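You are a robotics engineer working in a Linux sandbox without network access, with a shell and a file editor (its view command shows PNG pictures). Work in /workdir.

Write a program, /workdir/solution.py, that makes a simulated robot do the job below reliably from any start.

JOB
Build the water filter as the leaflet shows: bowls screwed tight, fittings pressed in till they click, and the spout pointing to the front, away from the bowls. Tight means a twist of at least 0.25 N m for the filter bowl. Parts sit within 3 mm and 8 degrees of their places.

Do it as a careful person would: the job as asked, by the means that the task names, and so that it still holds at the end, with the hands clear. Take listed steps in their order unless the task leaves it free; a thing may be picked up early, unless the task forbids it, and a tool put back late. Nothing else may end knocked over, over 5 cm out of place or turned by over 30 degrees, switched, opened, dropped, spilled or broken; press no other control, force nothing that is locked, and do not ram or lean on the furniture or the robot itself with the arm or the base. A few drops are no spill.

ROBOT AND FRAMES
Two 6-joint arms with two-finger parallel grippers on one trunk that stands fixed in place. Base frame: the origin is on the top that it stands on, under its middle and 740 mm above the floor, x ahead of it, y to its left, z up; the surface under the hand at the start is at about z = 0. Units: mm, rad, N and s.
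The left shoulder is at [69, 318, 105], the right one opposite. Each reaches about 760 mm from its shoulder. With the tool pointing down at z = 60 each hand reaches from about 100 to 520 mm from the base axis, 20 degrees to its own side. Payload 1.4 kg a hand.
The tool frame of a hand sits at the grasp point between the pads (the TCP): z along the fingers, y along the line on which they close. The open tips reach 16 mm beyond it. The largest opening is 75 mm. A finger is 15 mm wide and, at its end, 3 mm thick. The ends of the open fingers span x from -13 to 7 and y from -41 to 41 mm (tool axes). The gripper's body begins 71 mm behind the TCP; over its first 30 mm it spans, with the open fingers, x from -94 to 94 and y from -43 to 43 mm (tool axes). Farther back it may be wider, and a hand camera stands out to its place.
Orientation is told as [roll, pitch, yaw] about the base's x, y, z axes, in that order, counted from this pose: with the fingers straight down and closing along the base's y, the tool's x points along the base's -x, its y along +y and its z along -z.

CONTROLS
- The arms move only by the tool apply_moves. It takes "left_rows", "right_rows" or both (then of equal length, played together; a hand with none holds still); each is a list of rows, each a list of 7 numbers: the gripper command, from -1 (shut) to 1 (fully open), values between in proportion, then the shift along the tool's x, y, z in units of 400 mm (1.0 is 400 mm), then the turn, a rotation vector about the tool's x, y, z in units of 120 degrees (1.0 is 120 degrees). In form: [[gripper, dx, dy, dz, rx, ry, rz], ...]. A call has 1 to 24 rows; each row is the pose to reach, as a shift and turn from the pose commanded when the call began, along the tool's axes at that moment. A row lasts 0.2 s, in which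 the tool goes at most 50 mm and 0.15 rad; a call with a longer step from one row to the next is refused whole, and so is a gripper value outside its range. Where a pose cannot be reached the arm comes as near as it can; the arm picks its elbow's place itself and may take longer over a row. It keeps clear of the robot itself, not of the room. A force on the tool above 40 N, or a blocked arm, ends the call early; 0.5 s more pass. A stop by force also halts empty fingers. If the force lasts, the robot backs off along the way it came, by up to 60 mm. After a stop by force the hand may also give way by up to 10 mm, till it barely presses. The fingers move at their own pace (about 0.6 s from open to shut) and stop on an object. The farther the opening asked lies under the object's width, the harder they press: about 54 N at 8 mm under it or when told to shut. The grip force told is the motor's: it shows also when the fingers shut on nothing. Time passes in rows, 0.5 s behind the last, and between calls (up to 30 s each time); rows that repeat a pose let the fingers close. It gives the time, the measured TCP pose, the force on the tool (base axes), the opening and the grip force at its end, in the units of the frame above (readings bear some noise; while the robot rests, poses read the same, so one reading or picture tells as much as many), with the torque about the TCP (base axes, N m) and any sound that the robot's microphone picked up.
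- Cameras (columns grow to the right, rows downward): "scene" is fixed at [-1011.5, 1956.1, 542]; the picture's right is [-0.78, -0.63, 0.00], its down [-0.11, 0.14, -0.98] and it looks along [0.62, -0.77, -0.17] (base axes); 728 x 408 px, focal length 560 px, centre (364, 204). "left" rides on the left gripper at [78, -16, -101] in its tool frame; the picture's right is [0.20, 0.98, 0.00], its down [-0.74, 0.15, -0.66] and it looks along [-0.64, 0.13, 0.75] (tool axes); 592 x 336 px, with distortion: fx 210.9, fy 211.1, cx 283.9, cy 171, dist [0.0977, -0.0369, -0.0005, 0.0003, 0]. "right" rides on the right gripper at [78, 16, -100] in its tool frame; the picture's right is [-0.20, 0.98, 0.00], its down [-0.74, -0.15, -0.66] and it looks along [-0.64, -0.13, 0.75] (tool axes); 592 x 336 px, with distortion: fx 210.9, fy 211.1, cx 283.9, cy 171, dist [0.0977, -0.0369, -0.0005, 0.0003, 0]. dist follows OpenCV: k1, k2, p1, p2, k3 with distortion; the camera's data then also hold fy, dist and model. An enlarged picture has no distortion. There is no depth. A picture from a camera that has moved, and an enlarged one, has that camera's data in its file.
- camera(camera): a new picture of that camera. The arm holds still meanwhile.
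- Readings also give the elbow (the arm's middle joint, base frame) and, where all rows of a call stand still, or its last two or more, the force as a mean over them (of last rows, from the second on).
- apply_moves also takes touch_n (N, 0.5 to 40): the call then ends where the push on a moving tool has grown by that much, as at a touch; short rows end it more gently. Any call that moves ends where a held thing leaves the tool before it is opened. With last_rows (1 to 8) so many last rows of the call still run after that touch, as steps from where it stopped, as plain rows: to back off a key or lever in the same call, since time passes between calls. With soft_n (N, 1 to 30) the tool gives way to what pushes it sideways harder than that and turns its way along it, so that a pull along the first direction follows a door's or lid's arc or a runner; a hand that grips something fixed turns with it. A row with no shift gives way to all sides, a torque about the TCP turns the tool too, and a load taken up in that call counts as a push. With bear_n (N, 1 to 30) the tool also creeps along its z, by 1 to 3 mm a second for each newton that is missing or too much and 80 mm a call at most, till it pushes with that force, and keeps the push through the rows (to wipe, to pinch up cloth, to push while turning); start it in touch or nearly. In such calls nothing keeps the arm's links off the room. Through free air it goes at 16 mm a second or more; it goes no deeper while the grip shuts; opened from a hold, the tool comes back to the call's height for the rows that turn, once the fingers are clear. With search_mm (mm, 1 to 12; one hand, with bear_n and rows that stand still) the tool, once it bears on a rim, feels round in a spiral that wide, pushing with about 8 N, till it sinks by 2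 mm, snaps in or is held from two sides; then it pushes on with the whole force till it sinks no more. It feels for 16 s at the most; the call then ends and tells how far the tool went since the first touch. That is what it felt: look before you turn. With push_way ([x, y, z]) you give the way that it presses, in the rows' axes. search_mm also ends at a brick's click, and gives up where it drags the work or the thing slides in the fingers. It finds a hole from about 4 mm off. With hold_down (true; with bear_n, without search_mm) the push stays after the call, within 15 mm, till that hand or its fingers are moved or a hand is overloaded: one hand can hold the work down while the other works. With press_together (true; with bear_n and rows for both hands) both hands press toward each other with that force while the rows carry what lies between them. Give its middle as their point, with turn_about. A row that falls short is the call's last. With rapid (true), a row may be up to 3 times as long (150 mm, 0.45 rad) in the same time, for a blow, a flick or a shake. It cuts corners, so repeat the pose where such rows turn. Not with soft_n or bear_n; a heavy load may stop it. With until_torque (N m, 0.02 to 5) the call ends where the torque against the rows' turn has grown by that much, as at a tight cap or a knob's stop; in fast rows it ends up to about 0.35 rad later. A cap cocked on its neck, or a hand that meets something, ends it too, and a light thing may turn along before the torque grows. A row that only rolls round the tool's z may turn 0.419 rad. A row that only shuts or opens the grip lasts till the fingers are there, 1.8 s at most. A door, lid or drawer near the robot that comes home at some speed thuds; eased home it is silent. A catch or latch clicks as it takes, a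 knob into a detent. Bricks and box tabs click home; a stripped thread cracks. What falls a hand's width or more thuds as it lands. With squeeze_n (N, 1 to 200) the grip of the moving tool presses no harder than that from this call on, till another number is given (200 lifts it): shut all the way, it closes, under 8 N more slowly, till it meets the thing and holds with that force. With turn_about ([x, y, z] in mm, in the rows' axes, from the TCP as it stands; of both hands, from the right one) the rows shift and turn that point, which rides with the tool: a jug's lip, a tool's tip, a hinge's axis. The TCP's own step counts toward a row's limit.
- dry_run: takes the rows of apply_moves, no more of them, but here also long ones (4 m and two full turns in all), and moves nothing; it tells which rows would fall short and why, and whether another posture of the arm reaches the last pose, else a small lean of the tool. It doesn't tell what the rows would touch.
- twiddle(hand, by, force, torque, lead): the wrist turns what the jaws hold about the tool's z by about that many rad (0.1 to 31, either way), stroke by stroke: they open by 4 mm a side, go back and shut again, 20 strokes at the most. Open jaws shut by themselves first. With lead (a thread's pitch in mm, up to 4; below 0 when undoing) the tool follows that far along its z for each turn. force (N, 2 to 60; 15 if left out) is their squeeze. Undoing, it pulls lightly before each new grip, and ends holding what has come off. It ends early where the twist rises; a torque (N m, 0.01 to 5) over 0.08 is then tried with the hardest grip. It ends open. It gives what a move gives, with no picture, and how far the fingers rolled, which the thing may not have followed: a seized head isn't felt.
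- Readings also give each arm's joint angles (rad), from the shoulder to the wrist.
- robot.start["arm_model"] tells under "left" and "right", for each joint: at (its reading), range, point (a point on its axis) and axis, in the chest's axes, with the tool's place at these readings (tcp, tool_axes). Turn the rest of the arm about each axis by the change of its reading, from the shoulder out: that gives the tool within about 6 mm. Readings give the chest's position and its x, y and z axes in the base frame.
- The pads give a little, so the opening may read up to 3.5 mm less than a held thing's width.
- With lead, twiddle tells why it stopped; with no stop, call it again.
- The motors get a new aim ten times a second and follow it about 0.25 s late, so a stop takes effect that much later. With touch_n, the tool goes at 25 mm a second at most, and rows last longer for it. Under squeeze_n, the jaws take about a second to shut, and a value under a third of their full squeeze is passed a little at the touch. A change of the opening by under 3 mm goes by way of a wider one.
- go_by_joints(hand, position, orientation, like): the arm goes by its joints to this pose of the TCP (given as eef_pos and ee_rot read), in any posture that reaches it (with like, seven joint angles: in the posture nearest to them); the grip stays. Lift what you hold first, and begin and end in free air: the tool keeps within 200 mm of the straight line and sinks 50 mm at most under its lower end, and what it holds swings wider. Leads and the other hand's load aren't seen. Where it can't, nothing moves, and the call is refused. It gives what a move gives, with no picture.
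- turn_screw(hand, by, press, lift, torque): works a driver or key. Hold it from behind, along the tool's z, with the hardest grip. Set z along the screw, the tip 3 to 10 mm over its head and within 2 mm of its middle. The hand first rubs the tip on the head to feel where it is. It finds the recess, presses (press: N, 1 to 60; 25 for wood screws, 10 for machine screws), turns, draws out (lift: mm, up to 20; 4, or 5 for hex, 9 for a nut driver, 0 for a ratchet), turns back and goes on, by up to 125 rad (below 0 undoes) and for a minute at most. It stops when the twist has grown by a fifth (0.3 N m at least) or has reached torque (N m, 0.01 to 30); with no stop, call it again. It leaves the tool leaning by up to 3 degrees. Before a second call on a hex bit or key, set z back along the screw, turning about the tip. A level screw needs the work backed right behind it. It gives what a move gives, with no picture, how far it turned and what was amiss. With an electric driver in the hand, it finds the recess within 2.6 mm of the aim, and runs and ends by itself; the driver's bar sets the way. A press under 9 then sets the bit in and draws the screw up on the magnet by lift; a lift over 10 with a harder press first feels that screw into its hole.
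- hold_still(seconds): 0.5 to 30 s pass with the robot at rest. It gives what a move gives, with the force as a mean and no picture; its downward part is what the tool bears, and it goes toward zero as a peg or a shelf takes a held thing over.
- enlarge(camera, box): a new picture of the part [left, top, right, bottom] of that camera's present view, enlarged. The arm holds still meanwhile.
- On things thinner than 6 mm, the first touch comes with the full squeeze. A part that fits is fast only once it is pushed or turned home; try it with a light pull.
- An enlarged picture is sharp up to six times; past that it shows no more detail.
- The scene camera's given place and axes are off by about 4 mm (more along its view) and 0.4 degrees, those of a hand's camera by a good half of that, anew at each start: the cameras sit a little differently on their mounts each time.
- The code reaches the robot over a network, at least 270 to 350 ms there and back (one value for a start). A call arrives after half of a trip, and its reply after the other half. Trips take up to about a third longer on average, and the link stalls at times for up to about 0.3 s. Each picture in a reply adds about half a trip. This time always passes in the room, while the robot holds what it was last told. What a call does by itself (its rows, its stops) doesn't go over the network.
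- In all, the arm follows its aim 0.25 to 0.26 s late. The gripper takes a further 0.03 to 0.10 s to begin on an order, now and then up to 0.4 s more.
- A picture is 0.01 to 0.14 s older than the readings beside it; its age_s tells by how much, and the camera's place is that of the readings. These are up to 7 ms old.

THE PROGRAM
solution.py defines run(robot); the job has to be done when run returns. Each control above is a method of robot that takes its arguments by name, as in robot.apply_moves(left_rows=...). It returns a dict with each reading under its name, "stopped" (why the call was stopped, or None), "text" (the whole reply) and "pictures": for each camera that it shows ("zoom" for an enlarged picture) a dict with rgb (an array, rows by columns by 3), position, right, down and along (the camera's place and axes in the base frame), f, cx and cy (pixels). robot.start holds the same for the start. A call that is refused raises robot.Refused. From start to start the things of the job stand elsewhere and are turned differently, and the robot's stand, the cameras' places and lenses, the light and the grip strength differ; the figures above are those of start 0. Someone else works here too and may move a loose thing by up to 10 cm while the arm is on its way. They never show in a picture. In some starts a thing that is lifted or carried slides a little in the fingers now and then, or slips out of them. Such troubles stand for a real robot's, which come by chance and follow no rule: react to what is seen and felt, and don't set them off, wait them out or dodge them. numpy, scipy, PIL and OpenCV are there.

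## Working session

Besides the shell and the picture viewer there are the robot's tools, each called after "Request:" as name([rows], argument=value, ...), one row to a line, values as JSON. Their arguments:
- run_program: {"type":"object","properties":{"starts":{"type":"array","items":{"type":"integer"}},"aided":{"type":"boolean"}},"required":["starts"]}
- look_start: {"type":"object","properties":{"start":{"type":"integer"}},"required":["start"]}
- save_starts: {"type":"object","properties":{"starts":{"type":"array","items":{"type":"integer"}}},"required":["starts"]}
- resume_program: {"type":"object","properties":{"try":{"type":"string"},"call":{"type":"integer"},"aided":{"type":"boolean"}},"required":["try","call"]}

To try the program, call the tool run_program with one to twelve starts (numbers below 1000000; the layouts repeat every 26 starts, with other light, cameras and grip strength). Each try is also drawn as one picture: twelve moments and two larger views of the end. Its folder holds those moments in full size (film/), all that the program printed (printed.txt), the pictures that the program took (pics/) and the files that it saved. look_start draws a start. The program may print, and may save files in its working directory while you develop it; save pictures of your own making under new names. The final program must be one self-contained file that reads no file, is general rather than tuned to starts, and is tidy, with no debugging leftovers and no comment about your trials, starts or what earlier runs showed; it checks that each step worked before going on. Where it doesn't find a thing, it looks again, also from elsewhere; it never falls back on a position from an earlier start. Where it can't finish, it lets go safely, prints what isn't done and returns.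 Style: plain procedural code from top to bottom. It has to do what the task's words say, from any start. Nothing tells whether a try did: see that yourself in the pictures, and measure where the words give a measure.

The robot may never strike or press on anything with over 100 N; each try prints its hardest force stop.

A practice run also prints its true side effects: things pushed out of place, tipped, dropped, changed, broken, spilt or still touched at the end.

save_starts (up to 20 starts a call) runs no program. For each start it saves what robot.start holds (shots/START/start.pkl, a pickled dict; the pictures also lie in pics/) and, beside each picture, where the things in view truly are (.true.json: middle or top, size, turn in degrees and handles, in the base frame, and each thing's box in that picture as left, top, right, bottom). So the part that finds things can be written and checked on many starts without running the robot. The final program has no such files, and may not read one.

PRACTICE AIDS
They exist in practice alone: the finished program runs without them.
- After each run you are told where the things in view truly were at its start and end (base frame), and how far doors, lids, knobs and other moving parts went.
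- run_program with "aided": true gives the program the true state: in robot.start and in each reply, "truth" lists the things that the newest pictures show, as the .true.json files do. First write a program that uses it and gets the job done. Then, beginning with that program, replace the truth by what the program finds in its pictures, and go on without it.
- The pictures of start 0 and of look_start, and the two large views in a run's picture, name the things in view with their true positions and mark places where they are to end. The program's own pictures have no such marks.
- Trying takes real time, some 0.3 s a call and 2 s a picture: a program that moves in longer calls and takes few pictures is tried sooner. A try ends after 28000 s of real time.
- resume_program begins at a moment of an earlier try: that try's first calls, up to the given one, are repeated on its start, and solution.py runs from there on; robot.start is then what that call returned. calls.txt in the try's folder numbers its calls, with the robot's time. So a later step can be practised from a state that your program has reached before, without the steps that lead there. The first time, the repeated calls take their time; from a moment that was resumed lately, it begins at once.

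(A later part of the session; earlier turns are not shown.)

```bash
cd /workdir && cat src/g_survey.py src/h_find.py
```

```text
# ---------------------------------------------------------------- colours

# Hue, its tolerance, and the least and greatest saturation.
TINTS = {"red": (0, 13, 0.45, 2), "orange": (24, 11, 0.52, 2), "blue": (217, 17, 0.42, 2),
         "wood": (22, 12, 0.3, 0.7), "yellow": (46, 10, 0.42, 2), "purple": (272, 25, 0.25, 2)}


def colour_map(rgb, grey, colour):
    """How well each pixel has a colour (0 to 1), given the table's grey in that picture."""
    hue, strength, value = cv2.split(cv2.cvtColor(np.float32(rgb / grey), cv2.COLOR_RGB2HSV))

    def over(x, limit, soft):
        return np.clip((x - limit) / soft + 0.5, 0, 1)
    if colour == "black":
        return over(-value, -0.6, 0.15) * over(-strength, -0.35, 0.1)
    if colour == "white":
        return over(value, 1.1, 0.2) * over(-strength, -0.2, 0.1)
    if colour == "chrome":
        return over(value, 0.55, 0.2) * over(-strength, -0.35, 0.2)
    if colour == "grey":
        return over(value, 0.55, 0.2) * over(-strength, -0.15, 0.06)
    middle, width, least, most = TINTS[colour]
    return (over(-np.abs((hue - middle + 180) % 360 - 180), -width, 4) * over(strength, least, 0.1)
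            * over(-strength, -most, 0.1) * (value > 0.15))


# ---------------------------------------------------------------- calibration on the base

def colour_spots(view, colour, height):
    """Where the small blobs of a colour would be if they were at this height."""
    mask = (colour_map(view["smooth"], view["grey"], colour) * view["open"] > 0.5).astype(np.uint8)
    _, _, stats, middles = cv2.connectedComponentsWithStats(mask)
    camera = view_camera(view)
    rays = to_rays(view, middles[1:]) @ camera[:3, :3].T
    far = (height - camera[2, 3]) / np.minimum(rays[:, 2], -1e-3)
    size = np.sqrt(stats[1:, 4]) * far / view["f"]
    return (camera[:3, 3] + far[:, None] * rays)[(size > 11) & (size < 45) & (far < 700)]


def sight_base(view):
    """Finds the base in one picture from its orange, blue and red ports, wherever it stands."""
    spots = [colour_spots(view, colour, PORT_TOP - 5) for colour in ("orange", "blue", "red")]
    guesses, span = [], PORTS[2][0] - PORTS[0][0]
    for orange, blue, red in itertools.product(*spots):
        wrong = np.linalg.norm(orange + red - 2 * blue) + 0.5 * abs(np.linalg.norm(red - orange) - span)
        if wrong < 45:
            guesses.append((wrong, orange, blue, red))
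    best, eye = None, view_camera(view)[:3, 3]
    for _, *found in sorted(guesses, key=lambda guess: guess[0])[:3]:
        orange, _, red = found = eye + (np.array(found) - eye) * span / np.linalg.norm(found[2] - found[0])
        guess = (pose(place=found.mean(0)) @ about(2, np.arctan2(*(red - orange)[1::-1]))
                 @ shift(-PORTS[1][0], -PORTS[1][1], 5 - PORT_TOP))
        for tilt in (0, -0.07, 0.07):
            line = shift(0, PORTS[1][1], PORT_TOP - 5)
            result = {"pose": guess @ line @ about(0, tilt) @ inv(line)}
            for reach in (6, 2):
                result = fit([view], assembly(), result["pose"], (15, 15, 15, 0.1, 0.1, 0.1), reach)
            if result["count"] > 80 and result["score"] > (best["score"] if best else 0.55):
                best = result
            if best and best["score"] > 0.7:
                return best
    return best


def calibrate():
    """Finds the arms' errors and the base's place that best explain all sightings of the base. In the
    middle of an arm's range, with the tool pointing down, its readings of place are nearly true."""
    count, base = len(ERROR_SPREAD), WORLD["base"]
    x = np.r_[ARMS["left"]["error"], ARMS["right"]["error"], base[:2, 3], np.arctan2(base[1, 0], base[0, 0])]
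    prior = np.diag(np.r_[ERROR_SPREAD, ERROR_SPREAD, 1e6, 1e6, 1e3] ** -2)
    terms = [(hand, None, None, np.eye(3) / 2.5 ** 2) for hand in SIDE]
    for view, seen, weight in WORLD["sightings"]:
        spread = inv(weight + 1e-6 * np.eye(6)) + np.diag(np.r_[[0.5] * 3, [0.1 * DEG] * 3] ** 2)
        terms.append((view["hand"], view, inv(seen), inv(spread)))

    def adopt(x):
        ARMS["left"]["error"], ARMS["right"]["error"] = x[:count], x[count:-3]
        WORLD["base"] = shift(x[-3], x[-2], 0) @ about(2, x[-1])

    def mismatch(x, hand, view, unseen):
        adopt(x)
        if view is None:
            return (tool_at(hand, true_joints(ARMS[hand]["error"], HOME)) - links(hand, HOME)[-1])[:3, 3]
        return to_six(unseen @ inv(view_camera(view)) @ WORLD["base"])

    for turn in range(5):
        matrix, vector = prior.copy(), -prior @ x
        for *term, weight in terms:
            residual = mismatch(x, *term)
            first = 0 if term[0] == "left" else count
            slopes = np.zeros((len(residual), len(x)))
            for k in [*range(first, first + count), -3, -2, -1]:
                slopes[:, k] = (mismatch(x + 1e-5 * np.eye(len(x))[k], *term) - residual) / 1e-5
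            weight = weight / (1 + (turn > 1) * residual @ weight @ residual / 20)
            matrix += slopes.T @ weight @ slopes
            vector -= slopes.T @ weight @ residual
        x = x + np.linalg.solve(matrix, vector)
    adopt(x)


def add_sighting(view):
    """Adds a picture to the calibration if the base shows in it, sharpened by an enlarged one."""
    result = sight_base(view)
    if result is None and sum(v["hand"] == view["hand"] for v, _, _ in WORLD["sightings"]) >= 3:
        result = fit([view], BASE, WORLD["base"], (5, 5, 5, 0.015, 0.015, 0.015), 5)
        result = result if result["score"] > 0.6 and result["count"] > 60 else None
    if result is None:
        return
    marks = place(result["pose"], [(x + dx, y + dy, z) for x, y in PORTS + HEADS
                                   for dx, dy, z in ((-15, -15, DECK), (15, 15, DECK), (0, 0, PEG_TOP))])
    zoom = take_view(view["hand"], marks)
    sharper = fit([zoom], BASE, result["pose"], (5, 5, 5, 0.03, 0.03, 0.03), 2)
    if sharper["score"] > 0.5:
        view, result = zoom, sharper
    if WORLD["base"] is None:
        WORLD["base"] = result["pose"]
    WORLD["sightings"].append(({"hand": view["hand"], "read": view["read"]},
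                               inv(view_camera(view)) @ result["pose"], result["weight"]))
    calibrate()


# ---------------------------------------------------------------- looking round

TABLE = np.array(list(itertools.product(np.arange(30, 600, 40), np.arange(-290, 640, 40), [20.0])))


def look_outs(hand):
    """Postures, high above everything, from which the hand's camera looks down."""
    q = RANDOM.uniform([-1.7, -0.7, 0.6, 0.3, -0.9, -1.95], [1.7, 0.9, 2.0, 1.42, 0.9, 1.95], (30000, 6))
    tools = tool_at(hand, q)
    tips = place(tools, [(0, 40, 16), (0, -40, 16), (-94, 60, -52), (-94, -60, -52), (90, 0, -95)])
    lowest = tips[..., 2].min(1)
    keep = ((lowest > 180) & (lowest < 290) & (tips[..., 0].max(1) < 530) & (tips[..., 0].min(1) > 40)
            & (tips[..., 1].max(1) < 680) & (tips[..., 1].min(1) > -380) & ((tools @ [-0.35, 0, 0.93, 0])[:, 2] < -0.6))
    q = q[keep][:1200]
    return q[clearance(hand, q, FULL_OPENING, robot_obstacles(hand) + thing_obstacles(), load_balls(hand)) > 30]


def sight_quality(hand, q, points):
    """For each posture and point, how well the camera would see it (0 to 1), and the direction of sight."""
    arm = ARMS[hand]
    cameras = tool_at(hand, q) @ camera_mount(hand)
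    local = place(inv(cameras), points)
    shown = cv2.erode(open_pixels(arm["lens"], hand, arm["width"], arm["lens"]["rgb"].shape[:2]),
                      np.ones((25, 25)), borderValue=0)
    rays = unit(points - cameras[:, None, :3, 3])
    return (pick(shown, to_pixels(arm["lens"], local)) * np.clip(350 / np.linalg.norm(local, axis=-1), 0, 1) ** 2
            * np.clip(-rays[..., 2] / 0.8, 0, 1) ** 2), rays


def survey_arm(hand, seen):
    """Takes pictures till the arm is calibrated and has covered its side of the table."""
    pool, visited, views = look_outs(hand), [], []
    own = np.clip(1 + SIDE[hand] * (TABLE[:, 1] - 50) / 200, 0.05, 1)
    for turn in range(16):
        quality, _ = sight_quality(hand, pool, TABLE)
        gain = quality @ (own * 0.4 ** seen)
        sightings = sum(view["hand"] == hand for view, _, _ in WORLD["sightings"])
        if sightings >= 6 and gain.max() < 6:
            break
        worth = gain / gain.max()
        if WORLD["base"] is None:
            worth = quality @ (0.4 ** seen * (np.abs(TABLE[:, 0] - 380) < 100) * (np.abs(TABLE[:, 1] - 200) < 260))
        elif sightings < 6:
            marks = place(WORLD["base"], [(*spot, PORT_TOP) for spot in PORTS + HEADS])
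            sight = sight_quality(hand, pool, marks)[0]
            worth = (0.5 + worth) * np.sqrt(sight[:, :3].min(1) * sight.mean(1))
        if visited:
            worth = worth * np.clip(np.linalg.norm(pool[:, None] - visited, axis=-1).min(1), 0, 1.2)
        cost = np.abs(pool - joints_now(hand)).max(1)
        visited.append(pool[(worth / (1 + 0.1 * cost)).argmax()])
        travel(hand, visited[-1])
        views.append(take_view(hand))
        if WORLD["clutter"] is None:
            add_sighting(views[-1])
        seen += sight_quality(hand, joints_now(hand)[None], TABLE)[0][0]
    return views


def look_around(spot, radius, count):
    """Pictures of the surroundings of a spot on the table, from several sides."""
    hand = "left" if spot[1] > 0 else "right"
    hand = hand if ARMS[hand]["held"] is None else other_hand(hand)
    park(other_hand(hand))
    points = np.array([(spot[0] + x, spot[1] + y, 20) for x in (-radius, 0, radius) for y in (-radius, 0, radius)])
    pool = look_outs(hand)
    quality, rays = sight_quality(hand, pool, points)
    views, wanted = [], np.ones_like(quality)
    for _ in range(count):
        best = (quality * wanted).sum(1).argmax()
        travel(hand, pool[best])
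        views.append(take_view(hand, None if radius > 60 else np.vstack([points, points + [0, 0, 120]])))
        wanted *= 1 - np.sqrt(quality[best]) * (0.3 + 0.65 * np.exp(-((rays - rays[best]) ** 2).sum(-1) / 0.3 ** 2))
    return views


# ---------------------------------------------------------------- finding things
# The pictures are laid onto level planes. What really is at a plane's height comes out sharp there.

CELL = 2.0
LYING = about(1, np.pi / 2)
# The ways in which each kind can rest: its pose over the spot, and in how many headings to try it.
RESTS = {
    "knob": [(pose(), 1), (shift(0, 0, 33) @ DOWN, 1), (shift(-22, 0, 13) @ LYING, 24)],
    "nipple": [(pose(), 1), (shift(0, 0, 46) @ DOWN, 1), (shift(-23, 0, 11.5) @ LYING @ about(1, 4 * DEG), 24)],
    "ring": [(shift(0, 0, z), 1) for z in (20, 8, 0)],
    "cartridge": [(pose(), 1), (shift(-42, 0, 18) @ LYING, 36)],
    "bowl": [(pose(), 1), (shift(0, 0, 107) @ DOWN, 1), (shift(-53, 0, 27.3) @ LYING, 36)],
    "spout": [(shift(0, 0, 7), 24)] + [(shift(-65, 0, 15) @ about(1, 94.5 * DEG) @ about(2, a), 48) for a in (0, np.pi)],
}


def chart(views, low, high):
    """An area of the table, with the pictures that show it."""
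    xs, ys = (np.arange(a, b, CELL) for a, b in zip(low, high))
    return {"views": [(view, view_camera(view)) for view in views], "planes": {},
            "spots": np.stack(np.meshgrid(xs, ys, indexing="ij"), -1)}


def sights(area, points):
    """For each picture: where a grid of points lies in it, and how much it counts there."""
    for view, camera in area["views"]:
        local = place(inv(camera), points).astype(np.float32)
        far, pixels = np.linalg.norm(local, axis=-1), to_pixels(view, local)
        weight = (cv2.erode(pick(view["open"], pixels), np.ones((3, 3))) * (local[..., 2] > 30)
                  * np.clip(300 / far, 0, 1) ** 2 * np.clip((camera[2, 3] - points[..., 2]) / far, 0, 1) ** 3)
        yield view, pixels, weight[..., None]


def vote(area, height, colour):
    """The share of the pictures that show a colour at each spot of a plane."""
    votes, total = 0, 0.03
    for view, pixels, weight in sights(area, np.insert(area["spots"], 2, height, axis=-1)):
        votes = votes + weight[..., 0] * pick(colour_map(view["smooth"], view["grey"], colour), pixels)
        total = total + weight[..., 0]
    return votes / total


def lay_out(area, points):
    """At a grid of points: the edges that the pictures agree on (as doubled angles), and their mean colour."""
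    edges, colour, total = 0, 0, 0.03
    for view, pixels, weight in sights(area, points):
        smooth = pick(view["smooth"], pixels)
        tone = tone_of(smooth)
        dx, dy = cv2.Sobel(tone, -1, 0, 1) / 8, cv2.Sobel(tone, -1, 1, 0) / 8
        doubled = np.stack([(dx * dx - dy * dy).sum(2), 2 * (dx * dy).sum(2)], -1)
        edges = edges + weight * doubled / (np.linalg.norm(doubled, axis=-1, keepdims=True) + 0.06 ** 2)
        colour, total = colour + weight * (smooth / view["grey"]), total + weight
    return (edges / total).astype(np.float32), ((colour + 0.03) / total).astype(np.float32)


def level(area, height, what):
    """One layer of the plane at a height, in per cent: a colour's map, or a component (0, 1) of the edges."""
    height, planes = 6.5 * round(height / 6.5), area["planes"]
    if height not in planes:
        edges, colour = lay_out(area, np.insert(area["spots"], 2, height, axis=-1))
        planes[height] = {k: np.rint(100 * edges[..., k]).astype(np.int8) for k in (0, 1)}
        planes[height]["rgb"] = np.rint(100 * np.minimum(colour, 2.5)).astype(np.uint8)
    if what not in planes[height]:
        planes[height][what] = np.rint(100 * colour_map(planes[height]["rgb"], 100, what)).astype(np.int8)
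    return planes[height][what]


def gather(area, points, what, weights):
    """For each spot, the weighted mean of a layer at these points round it."""
    size = area["spots"].shape[:2]
    total = np.zeros(size, np.float32)
    for (x, y, z), weight in zip(points, weights):
        to, source = zip(*((slice(max(-k, 0), n - max(k, 0)), slice(max(k, 0), n + min(k, 0)))
                           for k, n in zip((round(x / CELL), round(y / CELL)), size)))
        total[to] += np.float32(0.01 * weight / len(points)) * level(area, z, what)[source]
    return total


def thin_out(count, most):
    return np.unique(np.linspace(0, count - 1, most).astype(int))


def top_marks(shape):
    """Seen from above: points and directions of a shape's edges, and points on its surface."""
    points, directions = outline(shape, np.array([0.1, 0, 3000]), 4000)
    keep = np.abs(directions[:, 2]) < 0.7
    keep = np.nonzero(keep)[0][thin_out(keep.sum(), 60)]
    axes = [np.arange(points[:, k].min(), points[:, k].max(), 1.5) for k in (0, 1)] + [np.arange(145, -1, -2.0)]
    grid = np.stack(np.meshgrid(*axes, indexing="ij"), -1)
    inside = np.any([is_inside(body, place(inv(at), grid)) for body, at in shape], 0)
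    i, j = np.nonzero(ndimage.binary_erosion(inside.any(2), np.ones((2, 2))))
    surface = grid[i, j, inside[i, j].argmax(1)]
    return points[keep], directions[keep], surface[thin_out(len(surface), 24)]


def candidates(area, kind, colour, floor=0.0):
    """The best matches for a part, in every way that it can rest: (score, pose), best first."""
    found = []
    for rest, headings in RESTS[kind]:
        rest = shift(0, 0, floor) @ rest
        points, directions, surface = top_marks(moved(rest, SHAPES[kind]))
        lengthwise = np.abs(directions[:, 0]) > np.abs(directions[:, 1])
        best, best_turn = 0, 0
        for turn in np.arange(headings) * 2 * np.pi / headings:
            score = gather(area, place(about(2, turn), surface), colour, np.ones(len(surface)))
            for group in (lengthwise, ~lengthwise):
                turned = place(about(2, turn), points[group])
                doubled = 2 * (np.arctan2(directions[group, 1], directions[group, 0]) + turn)
                agreement = gather(area, turned, 0, -np.cos(doubled)) + gather(area, turned, 1, -np.sin(doubled))
                score *= np.sqrt(np.maximum(agreement, 0))
            best, best_turn = np.maximum(best, score), np.where(score > best, turn, best_turn)
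        for i, j in zip(*np.nonzero((best == ndimage.maximum_filter(best, 11)) & (best > 0.08))):
            found.append((best[i, j], shift(*area["spots"][i, j], 0) @ about(2, best_turn[i, j]) @ rest))
    return sorted(found, key=lambda match: -match[0])


def middle_of(kind, frame):
    return place(frame, np.mean([HULLS[kind][0][0], HULLS[kind][-1][1]], 0))


def upended(kind, frame):
    return frame @ shift(0, 0, HULLS[kind][-1][1][2]) @ DOWN


def fit_part(views, kind, frame, doubt, search=3.0, hiders=()):
    """As fit, with the doubt along and about the room's axes, round the part's middle."""
    middle = pose(place=middle_of(kind, frame))
    result = fit(views, moved(inv(middle) @ frame, SHAPES[kind]), middle, doubt, search, hiders)
    return dict(result, pose=result["pose"] @ inv(middle) @ frame)


def best_fit(views, kind, guesses, doubt, search, hiders=()):
    """Fits a part from one guess after another, till one fits well. Gives the best result."""
    best = None
    for frame in guesses:
        for reach in (search, 1.4):
            result = fit_part(views, kind, frame, doubt, reach, hiders)
            frame = result["pose"]
        if best is None or result["score"] > best["score"] + 0.04:
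            best = result
        if best["score"] > 0.62:
            break
    return best


def best_views(area, point, count=5):
    worth = []
    for view, camera in area["views"]:
        local = place(inv(camera), point + 15 * np.vstack([np.eye(3), -np.eye(3)]))
        worth.append(pick(view["open"], to_pixels(view, local)).mean() * view["f"] / np.linalg.norm(local[0]))
    return [area["views"][k][0] for k in np.argsort(worth)[::-1][:count] if worth[k] > 0.3 * max(worth)]


def is_free(kind, frame, others, slack):
    """Whether a part at this pose would leave the other things their room."""
    balls = part_balls(kind, frame)
    return all((distances(balls[:, :3], obstacle) - balls[:, 3]).min() > -slack for obstacle in others)


def solid_things(skip=None):
    """The base and what is on it, the loose parts, and the robot's feet."""
    return feet_obstacles() + base_obstacles() + [piece for part in WORLD["loose"] if part is not skip
                                                  for piece in part_rods(part["kind"], part["pose"])]


def best_match(area, kind, matches):
    """Of the matches that stand free, the one whose outline fits best: (worth, pose). A match counts less
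    where a close look has failed before."""
    best, things = (0.0, None), solid_things()
    rings = [rod(part["pose"][:3, 3] - [0, 0, 30], part["pose"][:3, 3] + [0, 0, 10], 34)
             for part in WORLD["loose"] if part["kind"] == "ring"]
    free = (match for match in matches if is_free(kind, match[1], things + rings, 5))
    for score, frame in itertools.islice(free, 10):
        middle = middle_of(kind, frame)
        score *= 0.6 ** sum(np.linalg.norm(middle - spot) < 15 for spot in WORLD["doubted"])
        if score > 1.4 * best[0]:
            views = best_views(area, middle, 4)
            frame = fit_part(views, kind, frame, (4, 4, 2, 0.02, 0.02, 0.15))["pose"]
            singly = [fit_part([view], kind, frame, (3, 3, 1, 0.01, 0.01, 0.02), 2.5, things) for view in views]
            share = sum(one["score"] * one["count"] for one in singly) / (sum(one["count"] for one in singly) + 20)
            best = max(best, (score * share ** 1.5 * (1 if frame[2, 2] > 0.9 else 0.9), frame), key=lambda match: match[0])
    return best


def find_racks(area):
    """Wooden boards and the pegs that stand in them, as blocks. The rings' board is left to ring_stand."""
    blocks, away = [], np.ones(area["spots"].shape[:2], bool)
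    for part in WORLD["loose"]:
        if part["kind"] == "ring":
            away &= np.linalg.norm(area["spots"] - part["pose"][:2, 3], axis=-1) > 58
    for colour, heights, top, share, least in (("wood", (13,), 19, 0.55, 400), ("yellow", (26, 59), 96, 0.3, 8),
                                               ("purple", (33, 85), 117, 0.25, 8)):
        mask = away & (np.min([vote(area, height, colour) for height in heights], 0) > share)
        count, labels = cv2.connectedComponents(ndimage.binary_opening(mask, np.ones((3, 3))).astype(np.uint8))
        for spots in (area["spots"][labels == k] for k in range(1, count)):
            if len(spots) >= least:
                (x, y), size, angle = cv2.minAreaRect(spots.astype(np.float32))
                half = (max(size[0] / 2, 9), max(size[1] / 2, 9), top)
                blocks.append(block(shift(x, y, 0) @ about(2, angle * DEG), half))
    return [fixture for fixture in blocks if fixture[1][2] < 20
            or all(is_free(part["kind"], part["pose"], [fixture], 8) for part in WORLD["loose"])]


def ring_stand(area, ring):
    """A ring waits on a bar across a board. The bar's edges show through it and tell its direction."""
    grid = np.stack(np.meshgrid(np.arange(-14, 15, 1.5), np.arange(-14, 15, 1.5), 4, indexing="ij"), -1)[:, :, 0]
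    doubled = lay_out(area, grid + ring[:3, 3])[0].mean((0, 1))
    frame = shift(*ring[:2, 3], 0) @ about(2, np.arctan2(-doubled[1], -doubled[0]) / 2)
    return [block(frame, (34, 8, 21)), block(frame, (34, 45, 9))] if 13 < ring[2, 3] < 27 else []


def find_leaflets(area):
    """The leaflets lean back on their stands: their print comes out sharp on the right sloping plane."""
    slope, width, feet = about(1, 30 * DEG), 430, np.arange(450, 640, 8)
    up, across = np.meshgrid(np.arange(10, 170, 3.0), np.arange(-750, 750, 3.0), indexing="ij")
    sheet = place(slope, np.stack([0 * up, across, up], -1))
    sharp = np.array([(lay_out(area, sheet + [x, 0, 0])[0] ** 2).sum(-1).mean(0) for x in feet])
    sharp = ndimage.uniform_filter1d(sharp, width // 3, axis=1, mode="constant")
    blocks, least = [], 0.3 * sharp.max()
    while sharp.max() > least:
        i, j = np.unravel_index(sharp.argmax(), sharp.shape)
        stands = [block(shift(x, across[0, j], 0) @ slope @ shift(60, 0, 155), (62, width / 2 + 5, 165)) for x in feet[i:]]
        blocks += [stand for stand in stands
                   if all(is_free(part["kind"], part["pose"], [stand], 3) for part in WORLD["loose"])][:1]
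        sharp[:, np.abs(across[0] - across[0, j]) < width + 40] = 0
    return blocks


def find_clutter(area):
    """The spots of the table that show something other than a part, or that weren't seen."""
    edges = np.hypot(0.01 * level(area, 6, 0), 0.01 * level(area, 6, 1))
    busy = ndimage.binary_opening((edges > 0.35) | (vote(area, 0, "grey") < 0.3), np.ones((2, 2)))
    spots = np.insert(area["spots"][busy], 2, 5, axis=-1)
    for part in WORLD["loose"]:
        for piece in part_rods(part["kind"], part["pose"]):
            spots = spots[distances(spots, piece) > 25]
    return spots[::5, :2]


def missing_parts():
    """Kind and colour of each part that is still to be fitted and whose place isn't known, large ones first."""
    wanted = [step[1:3] for step in STEPS[len(WORLD["fitted"]):]]
    for part in WORLD["loose"] + [arm["held"] for arm in ARMS.values() if arm["held"]]:
        wanted.remove((part["kind"], part["colour"]))
    return sorted(wanted, key=lambda want: ("bowl", "cartridge", "ring", "knob", "nipple", "spout").index(want[0]))


def find_parts(area, least, on_deck=False):
    """Enters the missing parts that an area shows, on the table and, if asked, on the base's deck."""
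    matches = {}
    for kind, colour in missing_parts():
        if (kind, colour) not in matches:
            found = candidates(area, kind, colour)
            for match in candidates(area, kind, colour, DECK) if on_deck else ():
                if (np.abs(place(inv(WORLD["base"]), middle_of(kind, match[1]))[:2]) < (155, 60)).all():
                    found.append(match)
            matches[kind, colour] = sorted(found, key=lambda match: -match[0])
        worth, frame = best_match(area, kind, matches[kind, colour])
        if worth > least:
            WORLD["loose"].append({"kind": kind, "colour": colour, "pose": frame, "worth": worth})
            WORLD["fixtures"] += ring_stand(area, frame) if kind == "ring" else []


def take_stock(views):
    """Enters every missing part that pictures of the whole table show; the first time, the fixtures too."""
    area, first = chart(views, (-40, -340), (660, 700)), WORLD["clutter"] is None
    if first:
        WORLD["fixtures"] = []
    find_parts(area, 0.04, not first)
    if first:
        WORLD["fixtures"] += find_racks(area) + find_leaflets(area)
        WORLD["clutter"] = find_clutter(area)
```

```bash
cd /workdir && cat src/i_plan.py src/j_work.py
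```

```text
# ---------------------------------------------------------------- choosing grasps
# The fingers close square to a part's axis. A grasp is a grip, a lean about the closing line and a
# spin about the part's axis.

# Height of the pinch on the axis, the pinch's x and z in the tool's frame, and how good that grip is.
GRIPS = {"knob": [(23, 0, 5, 1), (24, 1, 9, 0.8)],
         "nipple": [(34, 0, 7, 1), (33, 1, 10.5, 0.8)],
         "ring": [(2.2, 2, 11, 1), (2.2, 2, 13.5, 0.6)],
         "cartridge": [(66, -1, 0, 1), (72, 0, 4, 0.8), (45, 0, 3, 0.7)],
         "bowl": [(76, -1, 0, 1), (90, -1, 0, 0.8), (55, 0, 0, 0.7)],
         "spout": [(95, -1, 2, 1), (78, 0, 5, 0.9), (78, 1, 9.5, 0.7), (60, 1, 8.5, 0.8)]}
WIDTH = {"knob": 26, "nipple": 16, "ring": 55, "cartridge": 36, "bowl": 54, "spout": 12}
BEST_LEAN = {"knob": 20, "nipple": 20, "ring": 20, "cartridge": 20, "bowl": 35, "spout": 20}
# How far over its seat a part hangs clear.
RISE = {"knob": 20, "nipple": 20, "ring": 40, "cartridge": 28, "bowl": 106, "spout": 20}
# How far over its seat a part meets the opening.
ENTRY = {"knob": 12, "nipple": 12, "ring": 18, "cartridge": 19.8, "bowl": 13.5, "spout": 12}
RING_DROP = 6
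# The radius of table that a part needs to be laid down.
FOOTPRINT = {"knob": 30, "nipple": 30, "ring": 35, "cartridge": 45, "bowl": 50, "spout": 75}
STEADY_RESTS = {kind: [RESTS[kind][k] for k in rests] for kind, rests in {
    "knob": [2], "nipple": [2], "ring": [2], "cartridge": [0, 1], "bowl": [0, 2], "spout": [1, 2]}.items()}
LEANS = np.arange(-175, 181, 7.5) * DEG
SPINS = np.arange(0, 360, 10) * DEG
BACK_OFF = 65
GAP = 17


def grasps(kind):
    """Tool poses in the part's frame, by grip, lean and spin."""
    return np.array([about(2, SPINS) @ (shift(0, 0, height) @ about(1, -LEANS) @ DOWN @ shift(-x, 0, -z))[:, None]
                     for height, x, z, _ in GRIPS[kind]])


def rate(hand, kind, tools, rise, obstacles):
    """How well (0 to 1) the open hand can come to each tool pose, and rise from it."""
    flat = tools.reshape(-1, 4, 4)
    worth = np.zeros(len(flat))
    down = np.nonzero(flat[:, 2, 2] < -0.2)[0]
    path = ([flat[down] @ shift(0, 0, -BACK_OFF * share) for share in (0, 0.25, 0.6, 1)]
            + [shift(0, 0, rise * share) @ flat[down] for share in (0.5, 1)])
    q = joints_for(hand, np.array(path))
    room = joint_room(hand, q).min(0)
    good = np.nonzero((room > 0.04) & (np.abs(q - q[0]).max((0, 2)) < 0.9))[0]
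    least = np.full(len(good), 16.0)
    for waypoint in q:
        if len(good):
            least = np.minimum(least, clearance(hand, waypoint[good], WIDTH[kind] + GAP, obstacles, limit=16))
            good, least = good[least > 2], least[least > 2]
    worth[down[good]] = np.sqrt(np.clip(room[good] / 0.3, 0, 1) * (least - 2) / 14)
    for posture in (posture for whose, posture in WORLD["shunned"] if whose == hand):
        worth[down[good]] *= 1 - 0.8 * np.exp(-((q[:, good] - posture) ** 2).sum(-1).min(0) / 0.4 ** 2)
    return worth.reshape(tools.shape[:-2])


def station_obstacles(hand, part, frame):
    """What a hand has to avoid while it takes or leaves a part at a pose."""
    return thing_obstacles(part, 7) + robot_obstacles(hand, parked) + part_rods(part["kind"], frame, 5)


def station_worth(hand, part, frame, rise):
    return rate(hand, part["kind"], frame @ grasps(part["kind"]), rise, station_obstacles(hand, part, frame))


def release_pose(kind, seat):
    """Where a part is let go: a ring a little above its seat."""
    return WORLD["base"] @ seat @ shift(0, 0, RING_DROP * (kind == "ring"))


def seat_worth(hand, part, seat):
    """The worth of each grasp at the seat. A bowl needs room to turn."""
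    kind = part["kind"]
    worth = station_worth(hand, part, release_pose(kind, seat), RISE[kind])
    strokes = (5, 8, 11, 14) if kind == "bowl" else (1, 3)
    return np.mean([ndimage.minimum_filter1d(worth, size, mode="wrap") for size in strokes], 0)


def join(kind, at_start, at_end, to_seat):
    """The worth of each grasp for a move from one station to another."""
    at_end = at_end if kind == "spout" else at_end.max(2, keepdims=True)
    lean = np.exp(-0.5 * ((LEANS / DEG - BEST_LEAN[kind]) / 45) ** 2) if to_seat else np.ones(len(LEANS))
    return at_start * at_end * lean[:, None] * np.array([grip[3] for grip in GRIPS[kind]])[:, None, None]


def best_plan(part, hand, worth, station=None):
    """A plan: the part, the hand, the best of the grasps, and where to lay the part down if not at its seat."""
    worth = worth * RANDOM.lognormal(0, WORLD["variety"], worth.shape)
    return {"worth": worth.max(), "part": part, "hand": hand, "station": station,
            "grasp": grasps(part["kind"])[np.unravel_index(worth.argmax(), worth.shape)]}


def best_of(plans):
    return max(plans, key=lambda plan: plan["worth"], default={"worth": 0.0})


def direct_plan(part, at_seat):
    """The best way to take a part straight to its seat. Both ends of a lying cartridge are alike."""
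    plans = []
    for _ in range(2 if part["kind"] == "cartridge" and abs(part["pose"][2, 2]) < 0.5 else 1):
        if plans:
            part["pose"] = upended(part["kind"], part["pose"])
        plans += [dict(best_plan(part, hand, join(part["kind"], station_worth(hand, part, part["pose"], 25),
                                                  at_seat[hand], True)), pose=part["pose"]) for hand in SIDE]
    part["pose"] = best_of(plans)["pose"]
    return best_of(plans)


def free_stations(part):
    """Poses in which a part can be laid down on the bare table, away from everything and in easy reach."""
    spots = np.array(list(itertools.product(np.arange(120, 481, 15), np.arange(-300, 601, 15), [25.0])))
    room = np.min([distances(spots, thing) for thing in thing_obstacles(part)[1:] + feet_obstacles()], 0)
    room = np.minimum(room, KDTree(WORLD["clutter"]).query(spots[:, :2])[0])
    reach = np.hypot(spots[:, 0] - 60, np.abs(spots[:, 1]) - 300)
    worth = np.minimum(room, 120) - 0.2 * np.abs(reach - 320) - 1000 * (room < FOOTPRINT[part["kind"]] + 10)
    stations = []
    for _ in range(4):
        best = worth.argmax()
        for rest, headings in STEADY_RESTS[part["kind"]] if worth[best] > -500 else ():
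            stations += [shift(*spots[best, :2], 0) @ about(2, turn * DEG) @ rest
                         for turn in range(0, 360, 30 if headings > 1 else 360)]
        worth[np.linalg.norm(spots - spots[best], axis=1) < 130] = -1000
    return stations


def port_stations(seat):
    """The spout can wait in its port, not yet pressed in, with any heading that clears the bowls."""
    frames = WORLD["base"] @ seat @ about(2, np.arange(15, 360, 15) * DEG)
    return [frame for frame in frames if is_free("spout", frame @ shift(0, 0, 2), base_obstacles()[len(PORTS) + 1:], -8)]


def detour_plan(part, at_seat, stations):
    """The best way to put a part down so that it can be taken to its seat from there."""
    kind, best = part["kind"], {"worth": 0.0}
    at_start = {hand: station_worth(hand, part, part["pose"], 25) for hand in SIDE}
    for station in stations if any(worth.any() for worth in at_start.values()) else ():
        there = {hand: station_worth(hand, part, station, 25) for hand in SIDE}
        onward = max(join(kind, there[hand], at_seat[hand], True).max() for hand in SIDE)
        for hand in SIDE:
            worth = join(kind, at_start[hand], there[hand], False)
            best = best_of([best, best_plan(part, hand, worth * onward / (worth + onward + 1e-9), station)])
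    return best


def plan_step(kind, colour, seat):
    """The next move for a step: a part straight to its seat, else by a detour, else a neighbour out of the way."""
    parts = [part for part in WORLD["loose"] if (part["kind"], part["colour"]) == (kind, colour)]
    if not parts:
        raise Trouble(f"no {colour} {kind} was found")
    parts = [part for part in parts if is_started(part["pose"], kind, seat)] or parts
    at_seat = {hand: seat_worth(hand, parts[0], seat) for hand in SIDE}
    plan = best_of(direct_plan(part, at_seat) for part in parts)
    if plan["worth"] < 0.12:
        plan = best_of([plan] + [detour_plan(part, at_seat, free_stations(part)) for part in parts if kind != "spout"])
    if plan["worth"] < 0.12 and kind == "spout":
        plan = best_of([plan, detour_plan(parts[0], at_seat, port_stations(seat))])
    if plan["worth"] < 0.03:
        def gap(other):
            return np.linalg.norm(middle_of(kind, parts[0]["pose"]) - middle_of(other["kind"], other["pose"]))
        for other in sorted((other for other in WORLD["loose"] if 0 < gap(other) < 150), key=gap):
            aside = detour_plan(other, dict.fromkeys(SIDE, np.ones(grasps(other["kind"]).shape[:3])), free_stations(other))
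            if aside["worth"] > 0.05:
                return aside
    if plan["worth"] == 0:
        raise Trouble(f"there is no way to take the {kind}")
    return plan


def is_started(frame, kind, seat):
    """Whether a part at this pose has entered its seat."""
    local = inv(WORLD["base"] @ seat) @ frame
    return (np.hypot(*local[:2, 3]) < 7 and local[2, 3] < ENTRY[kind] - 1 and local[2, 2] > 0.95
            and (kind != "spout" or abs(spin_of(local)) < 40 * DEG))




# ---------------------------------------------------------------- taking a part

NEARBY = np.array([(0, 0), (1, 0), (-1, 0), (0, 1), (0, -1), (1, 1), (-1, -1), (1, -1), (-1, 1)])


def extent(kind, frame, margin=0):
    """Points all round a part."""
    balls = part_balls(kind, frame)
    return (balls[:, None, :3] + (balls[:, None, 3:] + margin) * np.vstack([np.eye(3), -np.eye(3)])).reshape(-1, 3)


def forget(part):
    WORLD["loose"] = [other for other in WORLD["loose"] if other is not part]
    WORLD["last_spot"] = middle_of(part["kind"], part["pose"])


def look_at_part(hand, part, search):
    """Measures a loose part's pose from close by."""
    kind, expected = part["kind"], part["pose"]
    view, hiders = take_view(hand, extent(kind, expected, 3 * search)), solid_things(part)
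    nearby, doubt = shift(*(2 * search * NEARBY.T), 0), (5, 5, 2, 0.02, 0.02, 0.1)
    result = best_fit([view], kind, nearby @ expected, doubt, search, hiders)
    if result["count"] < 25:
        return
    if kind in ("knob", "nipple", "bowl") and result["score"] < 0.6:
        reverse = best_fit([view], kind, nearby @ upended(kind, expected), doubt, search, hiders)
        if reverse["score"] > max(result["score"] + 0.1, 0.45):
            part["pose"] = reverse["pose"]
            raise Trouble(f"the {kind} is the other way round")
    if result["score"] < (0.3 if kind == "spout" else 0.38):
        forget(part)
        WORLD["doubted"].append(WORLD["last_spot"])
        raise Trouble(f"the {kind} isn't where it was seen")
    part["pose"] = result["pose"]


def is_holding(hand):
    return ARMS[hand]["width"] > 0.5 * WIDTH[ARMS[hand]["held"]["kind"]]


def centred(in_hand):
    """The fingers bring a part's axis into the plane midway between them."""
    axis = in_hand[:3, 2]
    pinch = in_hand[:3, 3] - axis * (axis @ in_hand[:3, 3])
    turn = Rotation.from_rotvec(np.cross(axis, unit(axis * [1, 0, 1]))).as_matrix()
    return pose(turn, pinch * [1, 0, 1]) @ pose(place=-pinch) @ in_hand


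def take(hand, part, grasp):
    """Closes the fingers on a loose part."""
    arm, kind = ARMS[hand], part["kind"]
    travel(hand, reachable(hand, part["pose"] @ grasp @ shift(0, 0, -BACK_OFF)), WIDTH[kind] + GAP)
    look_at_part(hand, part, 5)
    glide(hand, part["pose"] @ grasp @ shift(0, 0, -32))
    look_at_part(hand, part, 2)
    goal = part["pose"] @ grasp
    glide(hand, goal, 8)
    settle(hand, goal, -14 * goal[:3, 2], 1.8)
    if np.linalg.norm(miss(hand, goal, (0, 0, 8))) > 6:
        WORLD["shunned"].append((hand, joints_now(hand)))
        raise Trouble(f"the fingers don't get round the {kind}")
    in_hand = centred(inv(tool_now(hand)) @ part["pose"])
    set_opening(hand, 0)
    forget(part)
    if abs(arm["width"] - WIDTH[kind] + 1) > 4.5:
        set_opening(hand, WIDTH[kind] + GAP)
        raise Trouble(f"the fingers missed the {kind}")
    arm["held"] = dict(part, in_hand=in_hand, tries=0)


def load_pose(hand):
    return tool_now(hand) @ ARMS[hand]["held"]["in_hand"]


def measure_load(hand, view):
    """Measures how the held part sits in the fingers. It may have slid or swung between them."""
    held = ARMS[hand]["held"]
    kind, tool, best = held["kind"], view_camera(view) @ inv(camera_mount(hand)), None
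    if not is_holding(hand):
        raise Trouble(f"the {kind} has left the fingers")
    slides = [shift(*(8 * along * held["in_hand"][:3, 2])) @ about(1, 0.17 * swing)
              for along, swing in [*NEARBY, *(2 * NEARBY[1:5])]]
    for in_hand in slides @ centred(held["in_hand"]):
        for reach in (3, 1.2):
            doubt = (2, 1, 2, 0.04, 0.06, 0.04) if kind == "spout" else (2, 1, 2, 0.015, 0.06, 0.015)
            result = fit([view], moved(in_hand, SHAPES[kind]), tool, doubt, reach)
            in_hand = inv(tool) @ result["pose"] @ in_hand
        if best is None or result["score"] > best[0] + 0.04:
            best = result["score"], in_hand
        if best[0] > 0.62:
            break
    if best[0] > 0.3:
        held["in_hand"] = best[1]


def lift(hand):
    glide(hand, shift(0, 0, 30) @ tool_now(hand), 8)
    measure_load(hand, take_view(hand, extent(ARMS[hand]["held"]["kind"], load_pose(hand), 6)))


# ---------------------------------------------------------------- placing a part

def measure_seat(views, seat, hiders):
    """Where a seat is, as an arm sees it in its present posture."""
    shape, best = moved(inv(seat), assembly()), None
    for frame in WORLD["base"] @ seat @ shift(*(9 * NEARBY.T), 0):
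        for reach in (4, 1.5):
            result = fit(views, shape, frame, (4, 4, 3, 0.01, 0.01, 0.02), reach, hiders)
            frame = result["pose"]
        if best is None or result["score"] > best["score"] + 0.04:
            best = result
        if best["score"] > 0.56:
            break
    if best["score"] < 0.4:
        WORLD["base_moved"] = True
        raise Trouble("the base isn't where it was seen")
    base, ends = on_table(best["pose"] @ inv(seat)), [(-155, 0, 0), (155, 0, 0)]
    if np.linalg.norm(place(base, ends) - place(WORLD["base"], ends), axis=1).max() > 7:
        WORLD["base"] = base
    return best["pose"]


def look_at_work(hand, seat):
    """Measures the held part and its seat in the same pictures. Gives the seat's pose."""
    kind = ARMS[hand]["held"]["kind"]
    near = np.vstack([extent(kind, load_pose(hand)), extent(kind, WORLD["base"] @ seat)])
    views = [take_view(hand), take_view(hand, near)]
    measure_load(hand, views[1])
    return measure_seat(views, seat, part_rods(kind, load_pose(hand)))


def tool_for(hand, frame):
    """The tool pose that puts the held part at a pose; a round part keeps its spin."""
    held = ARMS[hand]["held"]
    spin = 0 if held["kind"] == "spout" else spin_of(inv(frame) @ load_pose(hand))
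    return frame @ about(2, spin) @ inv(held["in_hand"])


def offset_from(hand, frame):
    """Where the held part is in a frame."""
    return (inv(frame) @ load_pose(hand))[:3, 3]


def push(hand, goal, point, force):
    """Aims at a tool pose while pressing down at a point."""
    q = reachable(hand, goal)
    follow(hand, [q], jacobian(hand, q, point).T @ [0, 0, -force, 0, 0, 0], rest=3, learn=0)


def bring_over(hand, target, rise):
    """Carries the held part to above a pose."""
    held = ARMS[hand]["held"]
    kind = held["kind"]
    tools = target @ about(2, np.zeros(1) if kind == "spout" else SPINS) @ inv(held["in_hand"])
    worth = rate(hand, kind, tools, rise, station_obstacles(hand, held, target))
    if not worth.any():
        held["tries"] = HELD_TRIES
        raise Trouble(f"the {kind} can't be placed as it is held")
    room = np.mean([ndimage.minimum_filter1d(worth, size, mode="wrap") for size in (1, 3, 5)], 0)
    travel(hand, reachable(hand, shift(0, 0, rise + 5) @ tools[room.argmax()]))


def enter(hand, mouth):
    """Lines the held part up over an opening and dips it in, with the shoulder alone: the other joints then
    stay where they are. Tells whether it went in."""
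    held = ARMS[hand]["held"]
    q = reachable(hand, tool_for(hand, mouth))
    down = np.eye(6)[1] / -jacobian(hand, q, mouth[:3, 3])[2, 1]
    settle(hand, tool_at(hand, q - 5 * down), (0, 0, 8), (0.9, 0.9, 2.5), held["in_hand"][:3, 3])
    depth = {"bowl": 2.5, "spout": 6.5}.get(held["kind"], 4)
    path = joints_now(hand) + np.outer(np.linspace(0, offset_from(hand, mouth)[2] + max(8, depth + 4), 7)[1:], down)
    for extra in (0, 900, 1800):
        follow(hand, path[-1:] if extra else path, extra * unit(down), learn=0)
        if offset_from(hand, mouth)[2] < -depth:
            return True
    return False


def line_up(hand, seat, height):
    """Starts the held part into an opening at a height over its seat. Gives the seat's pose."""
    frame = WORLD["base"] @ seat
    for aside in 1.8 * NEARBY[[0, 0, 1, 2, 3, 4]]:
        for _ in range(3):
            hover = tool_for(hand, frame @ shift(0, 0, height + 9))
            if np.linalg.norm(miss(hand, hover, ARMS[hand]["held"]["in_hand"][:3, 3])) > 5:
                glide(hand, hover, 7)
            frame = look_at_work(hand, seat)
            now = inv(frame @ shift(0, 0, height + 9)) @ load_pose(hand)
            if np.linalg.norm(now[:3, 3]) < 8 and now[2, 2] > np.cos(5 * DEG):
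                break
        if enter(hand, frame @ shift(*aside, height)):
            return frame
        glide(hand, shift(0, 0, 9) @ tool_now(hand), 4)
    raise Trouble(f"the {ARMS[hand]['held']['kind']} doesn't go in")


def lower(hand, frame, height):
    """Lowers a part that has entered its seat, straight down. Gives the tool's goal."""
    goal = tool_for(hand, frame @ shift(*offset_from(hand, frame)[:2], height))
    glide(hand, goal, 3, learn=0)
    return goal


def click_in(hand, seat, frame):
    """Presses a fitting into its port, harder each time, till it clicks."""
    goal = lower(hand, frame, 0)
    for force in (5, 9, 13, 18, 24):
        if not WORLD["clicked"]:
            push(hand, goal, frame[:3, 3], force)
    if not WORLD["clicked"]:
        send(hand, [ARMS[hand]["read"]])
        if offset_from(hand, look_at_work(hand, seat))[2] > 1:
            raise Trouble("there was no click")


def let_go(hand, frame):
    """Releases the held part, which stays at about this pose, and draws the hand back."""
    arm = ARMS[hand]
    part = {"kind": arm["held"]["kind"], "colour": arm["held"]["colour"], "pose": frame}
    set_opening(hand, WIDTH[part["kind"]] + GAP)
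    arm["held"] = None
    WORLD["loose"].append(part)
    withdraw(hand, tool_now(hand) @ shift(0, 0, -BACK_OFF))
    return part


def withdraw(hand, goal):
    """Moves straight towards a pose, as far as the arm reaches."""
    q = joints_for(hand, straight(tool_now(hand), goal))
    smooth = np.abs(np.diff(q, axis=0, prepend=[joints_now(hand)])).max(1) < 0.4
    count = np.cumprod((joint_room(hand, q) > -0.05) & smooth).sum()
    if count:
        follow(hand, q[:count])


def lay_down(hand, station):
    """Puts the held part down: on the table, or loosely into a port."""
    kind = ARMS[hand]["held"]["kind"]
    bring_over(hand, station, 25)
    if kind == "spout" and station[2, 3] > DECK:
        lower(hand, line_up(hand, inv(WORLD["base"]) @ station, ENTRY[kind]), 4)
    else:
        measure_load(hand, take_view(hand, extent(kind, load_pose(hand), 6)))
        glide(hand, tool_for(hand, shift(0, 0, 8) @ station))
        goal = tool_for(hand, station)
        glide(hand, goal, 3, learn=0)
        push(hand, goal, middle_of(kind, station), 2)
    let_go(hand, station)
```

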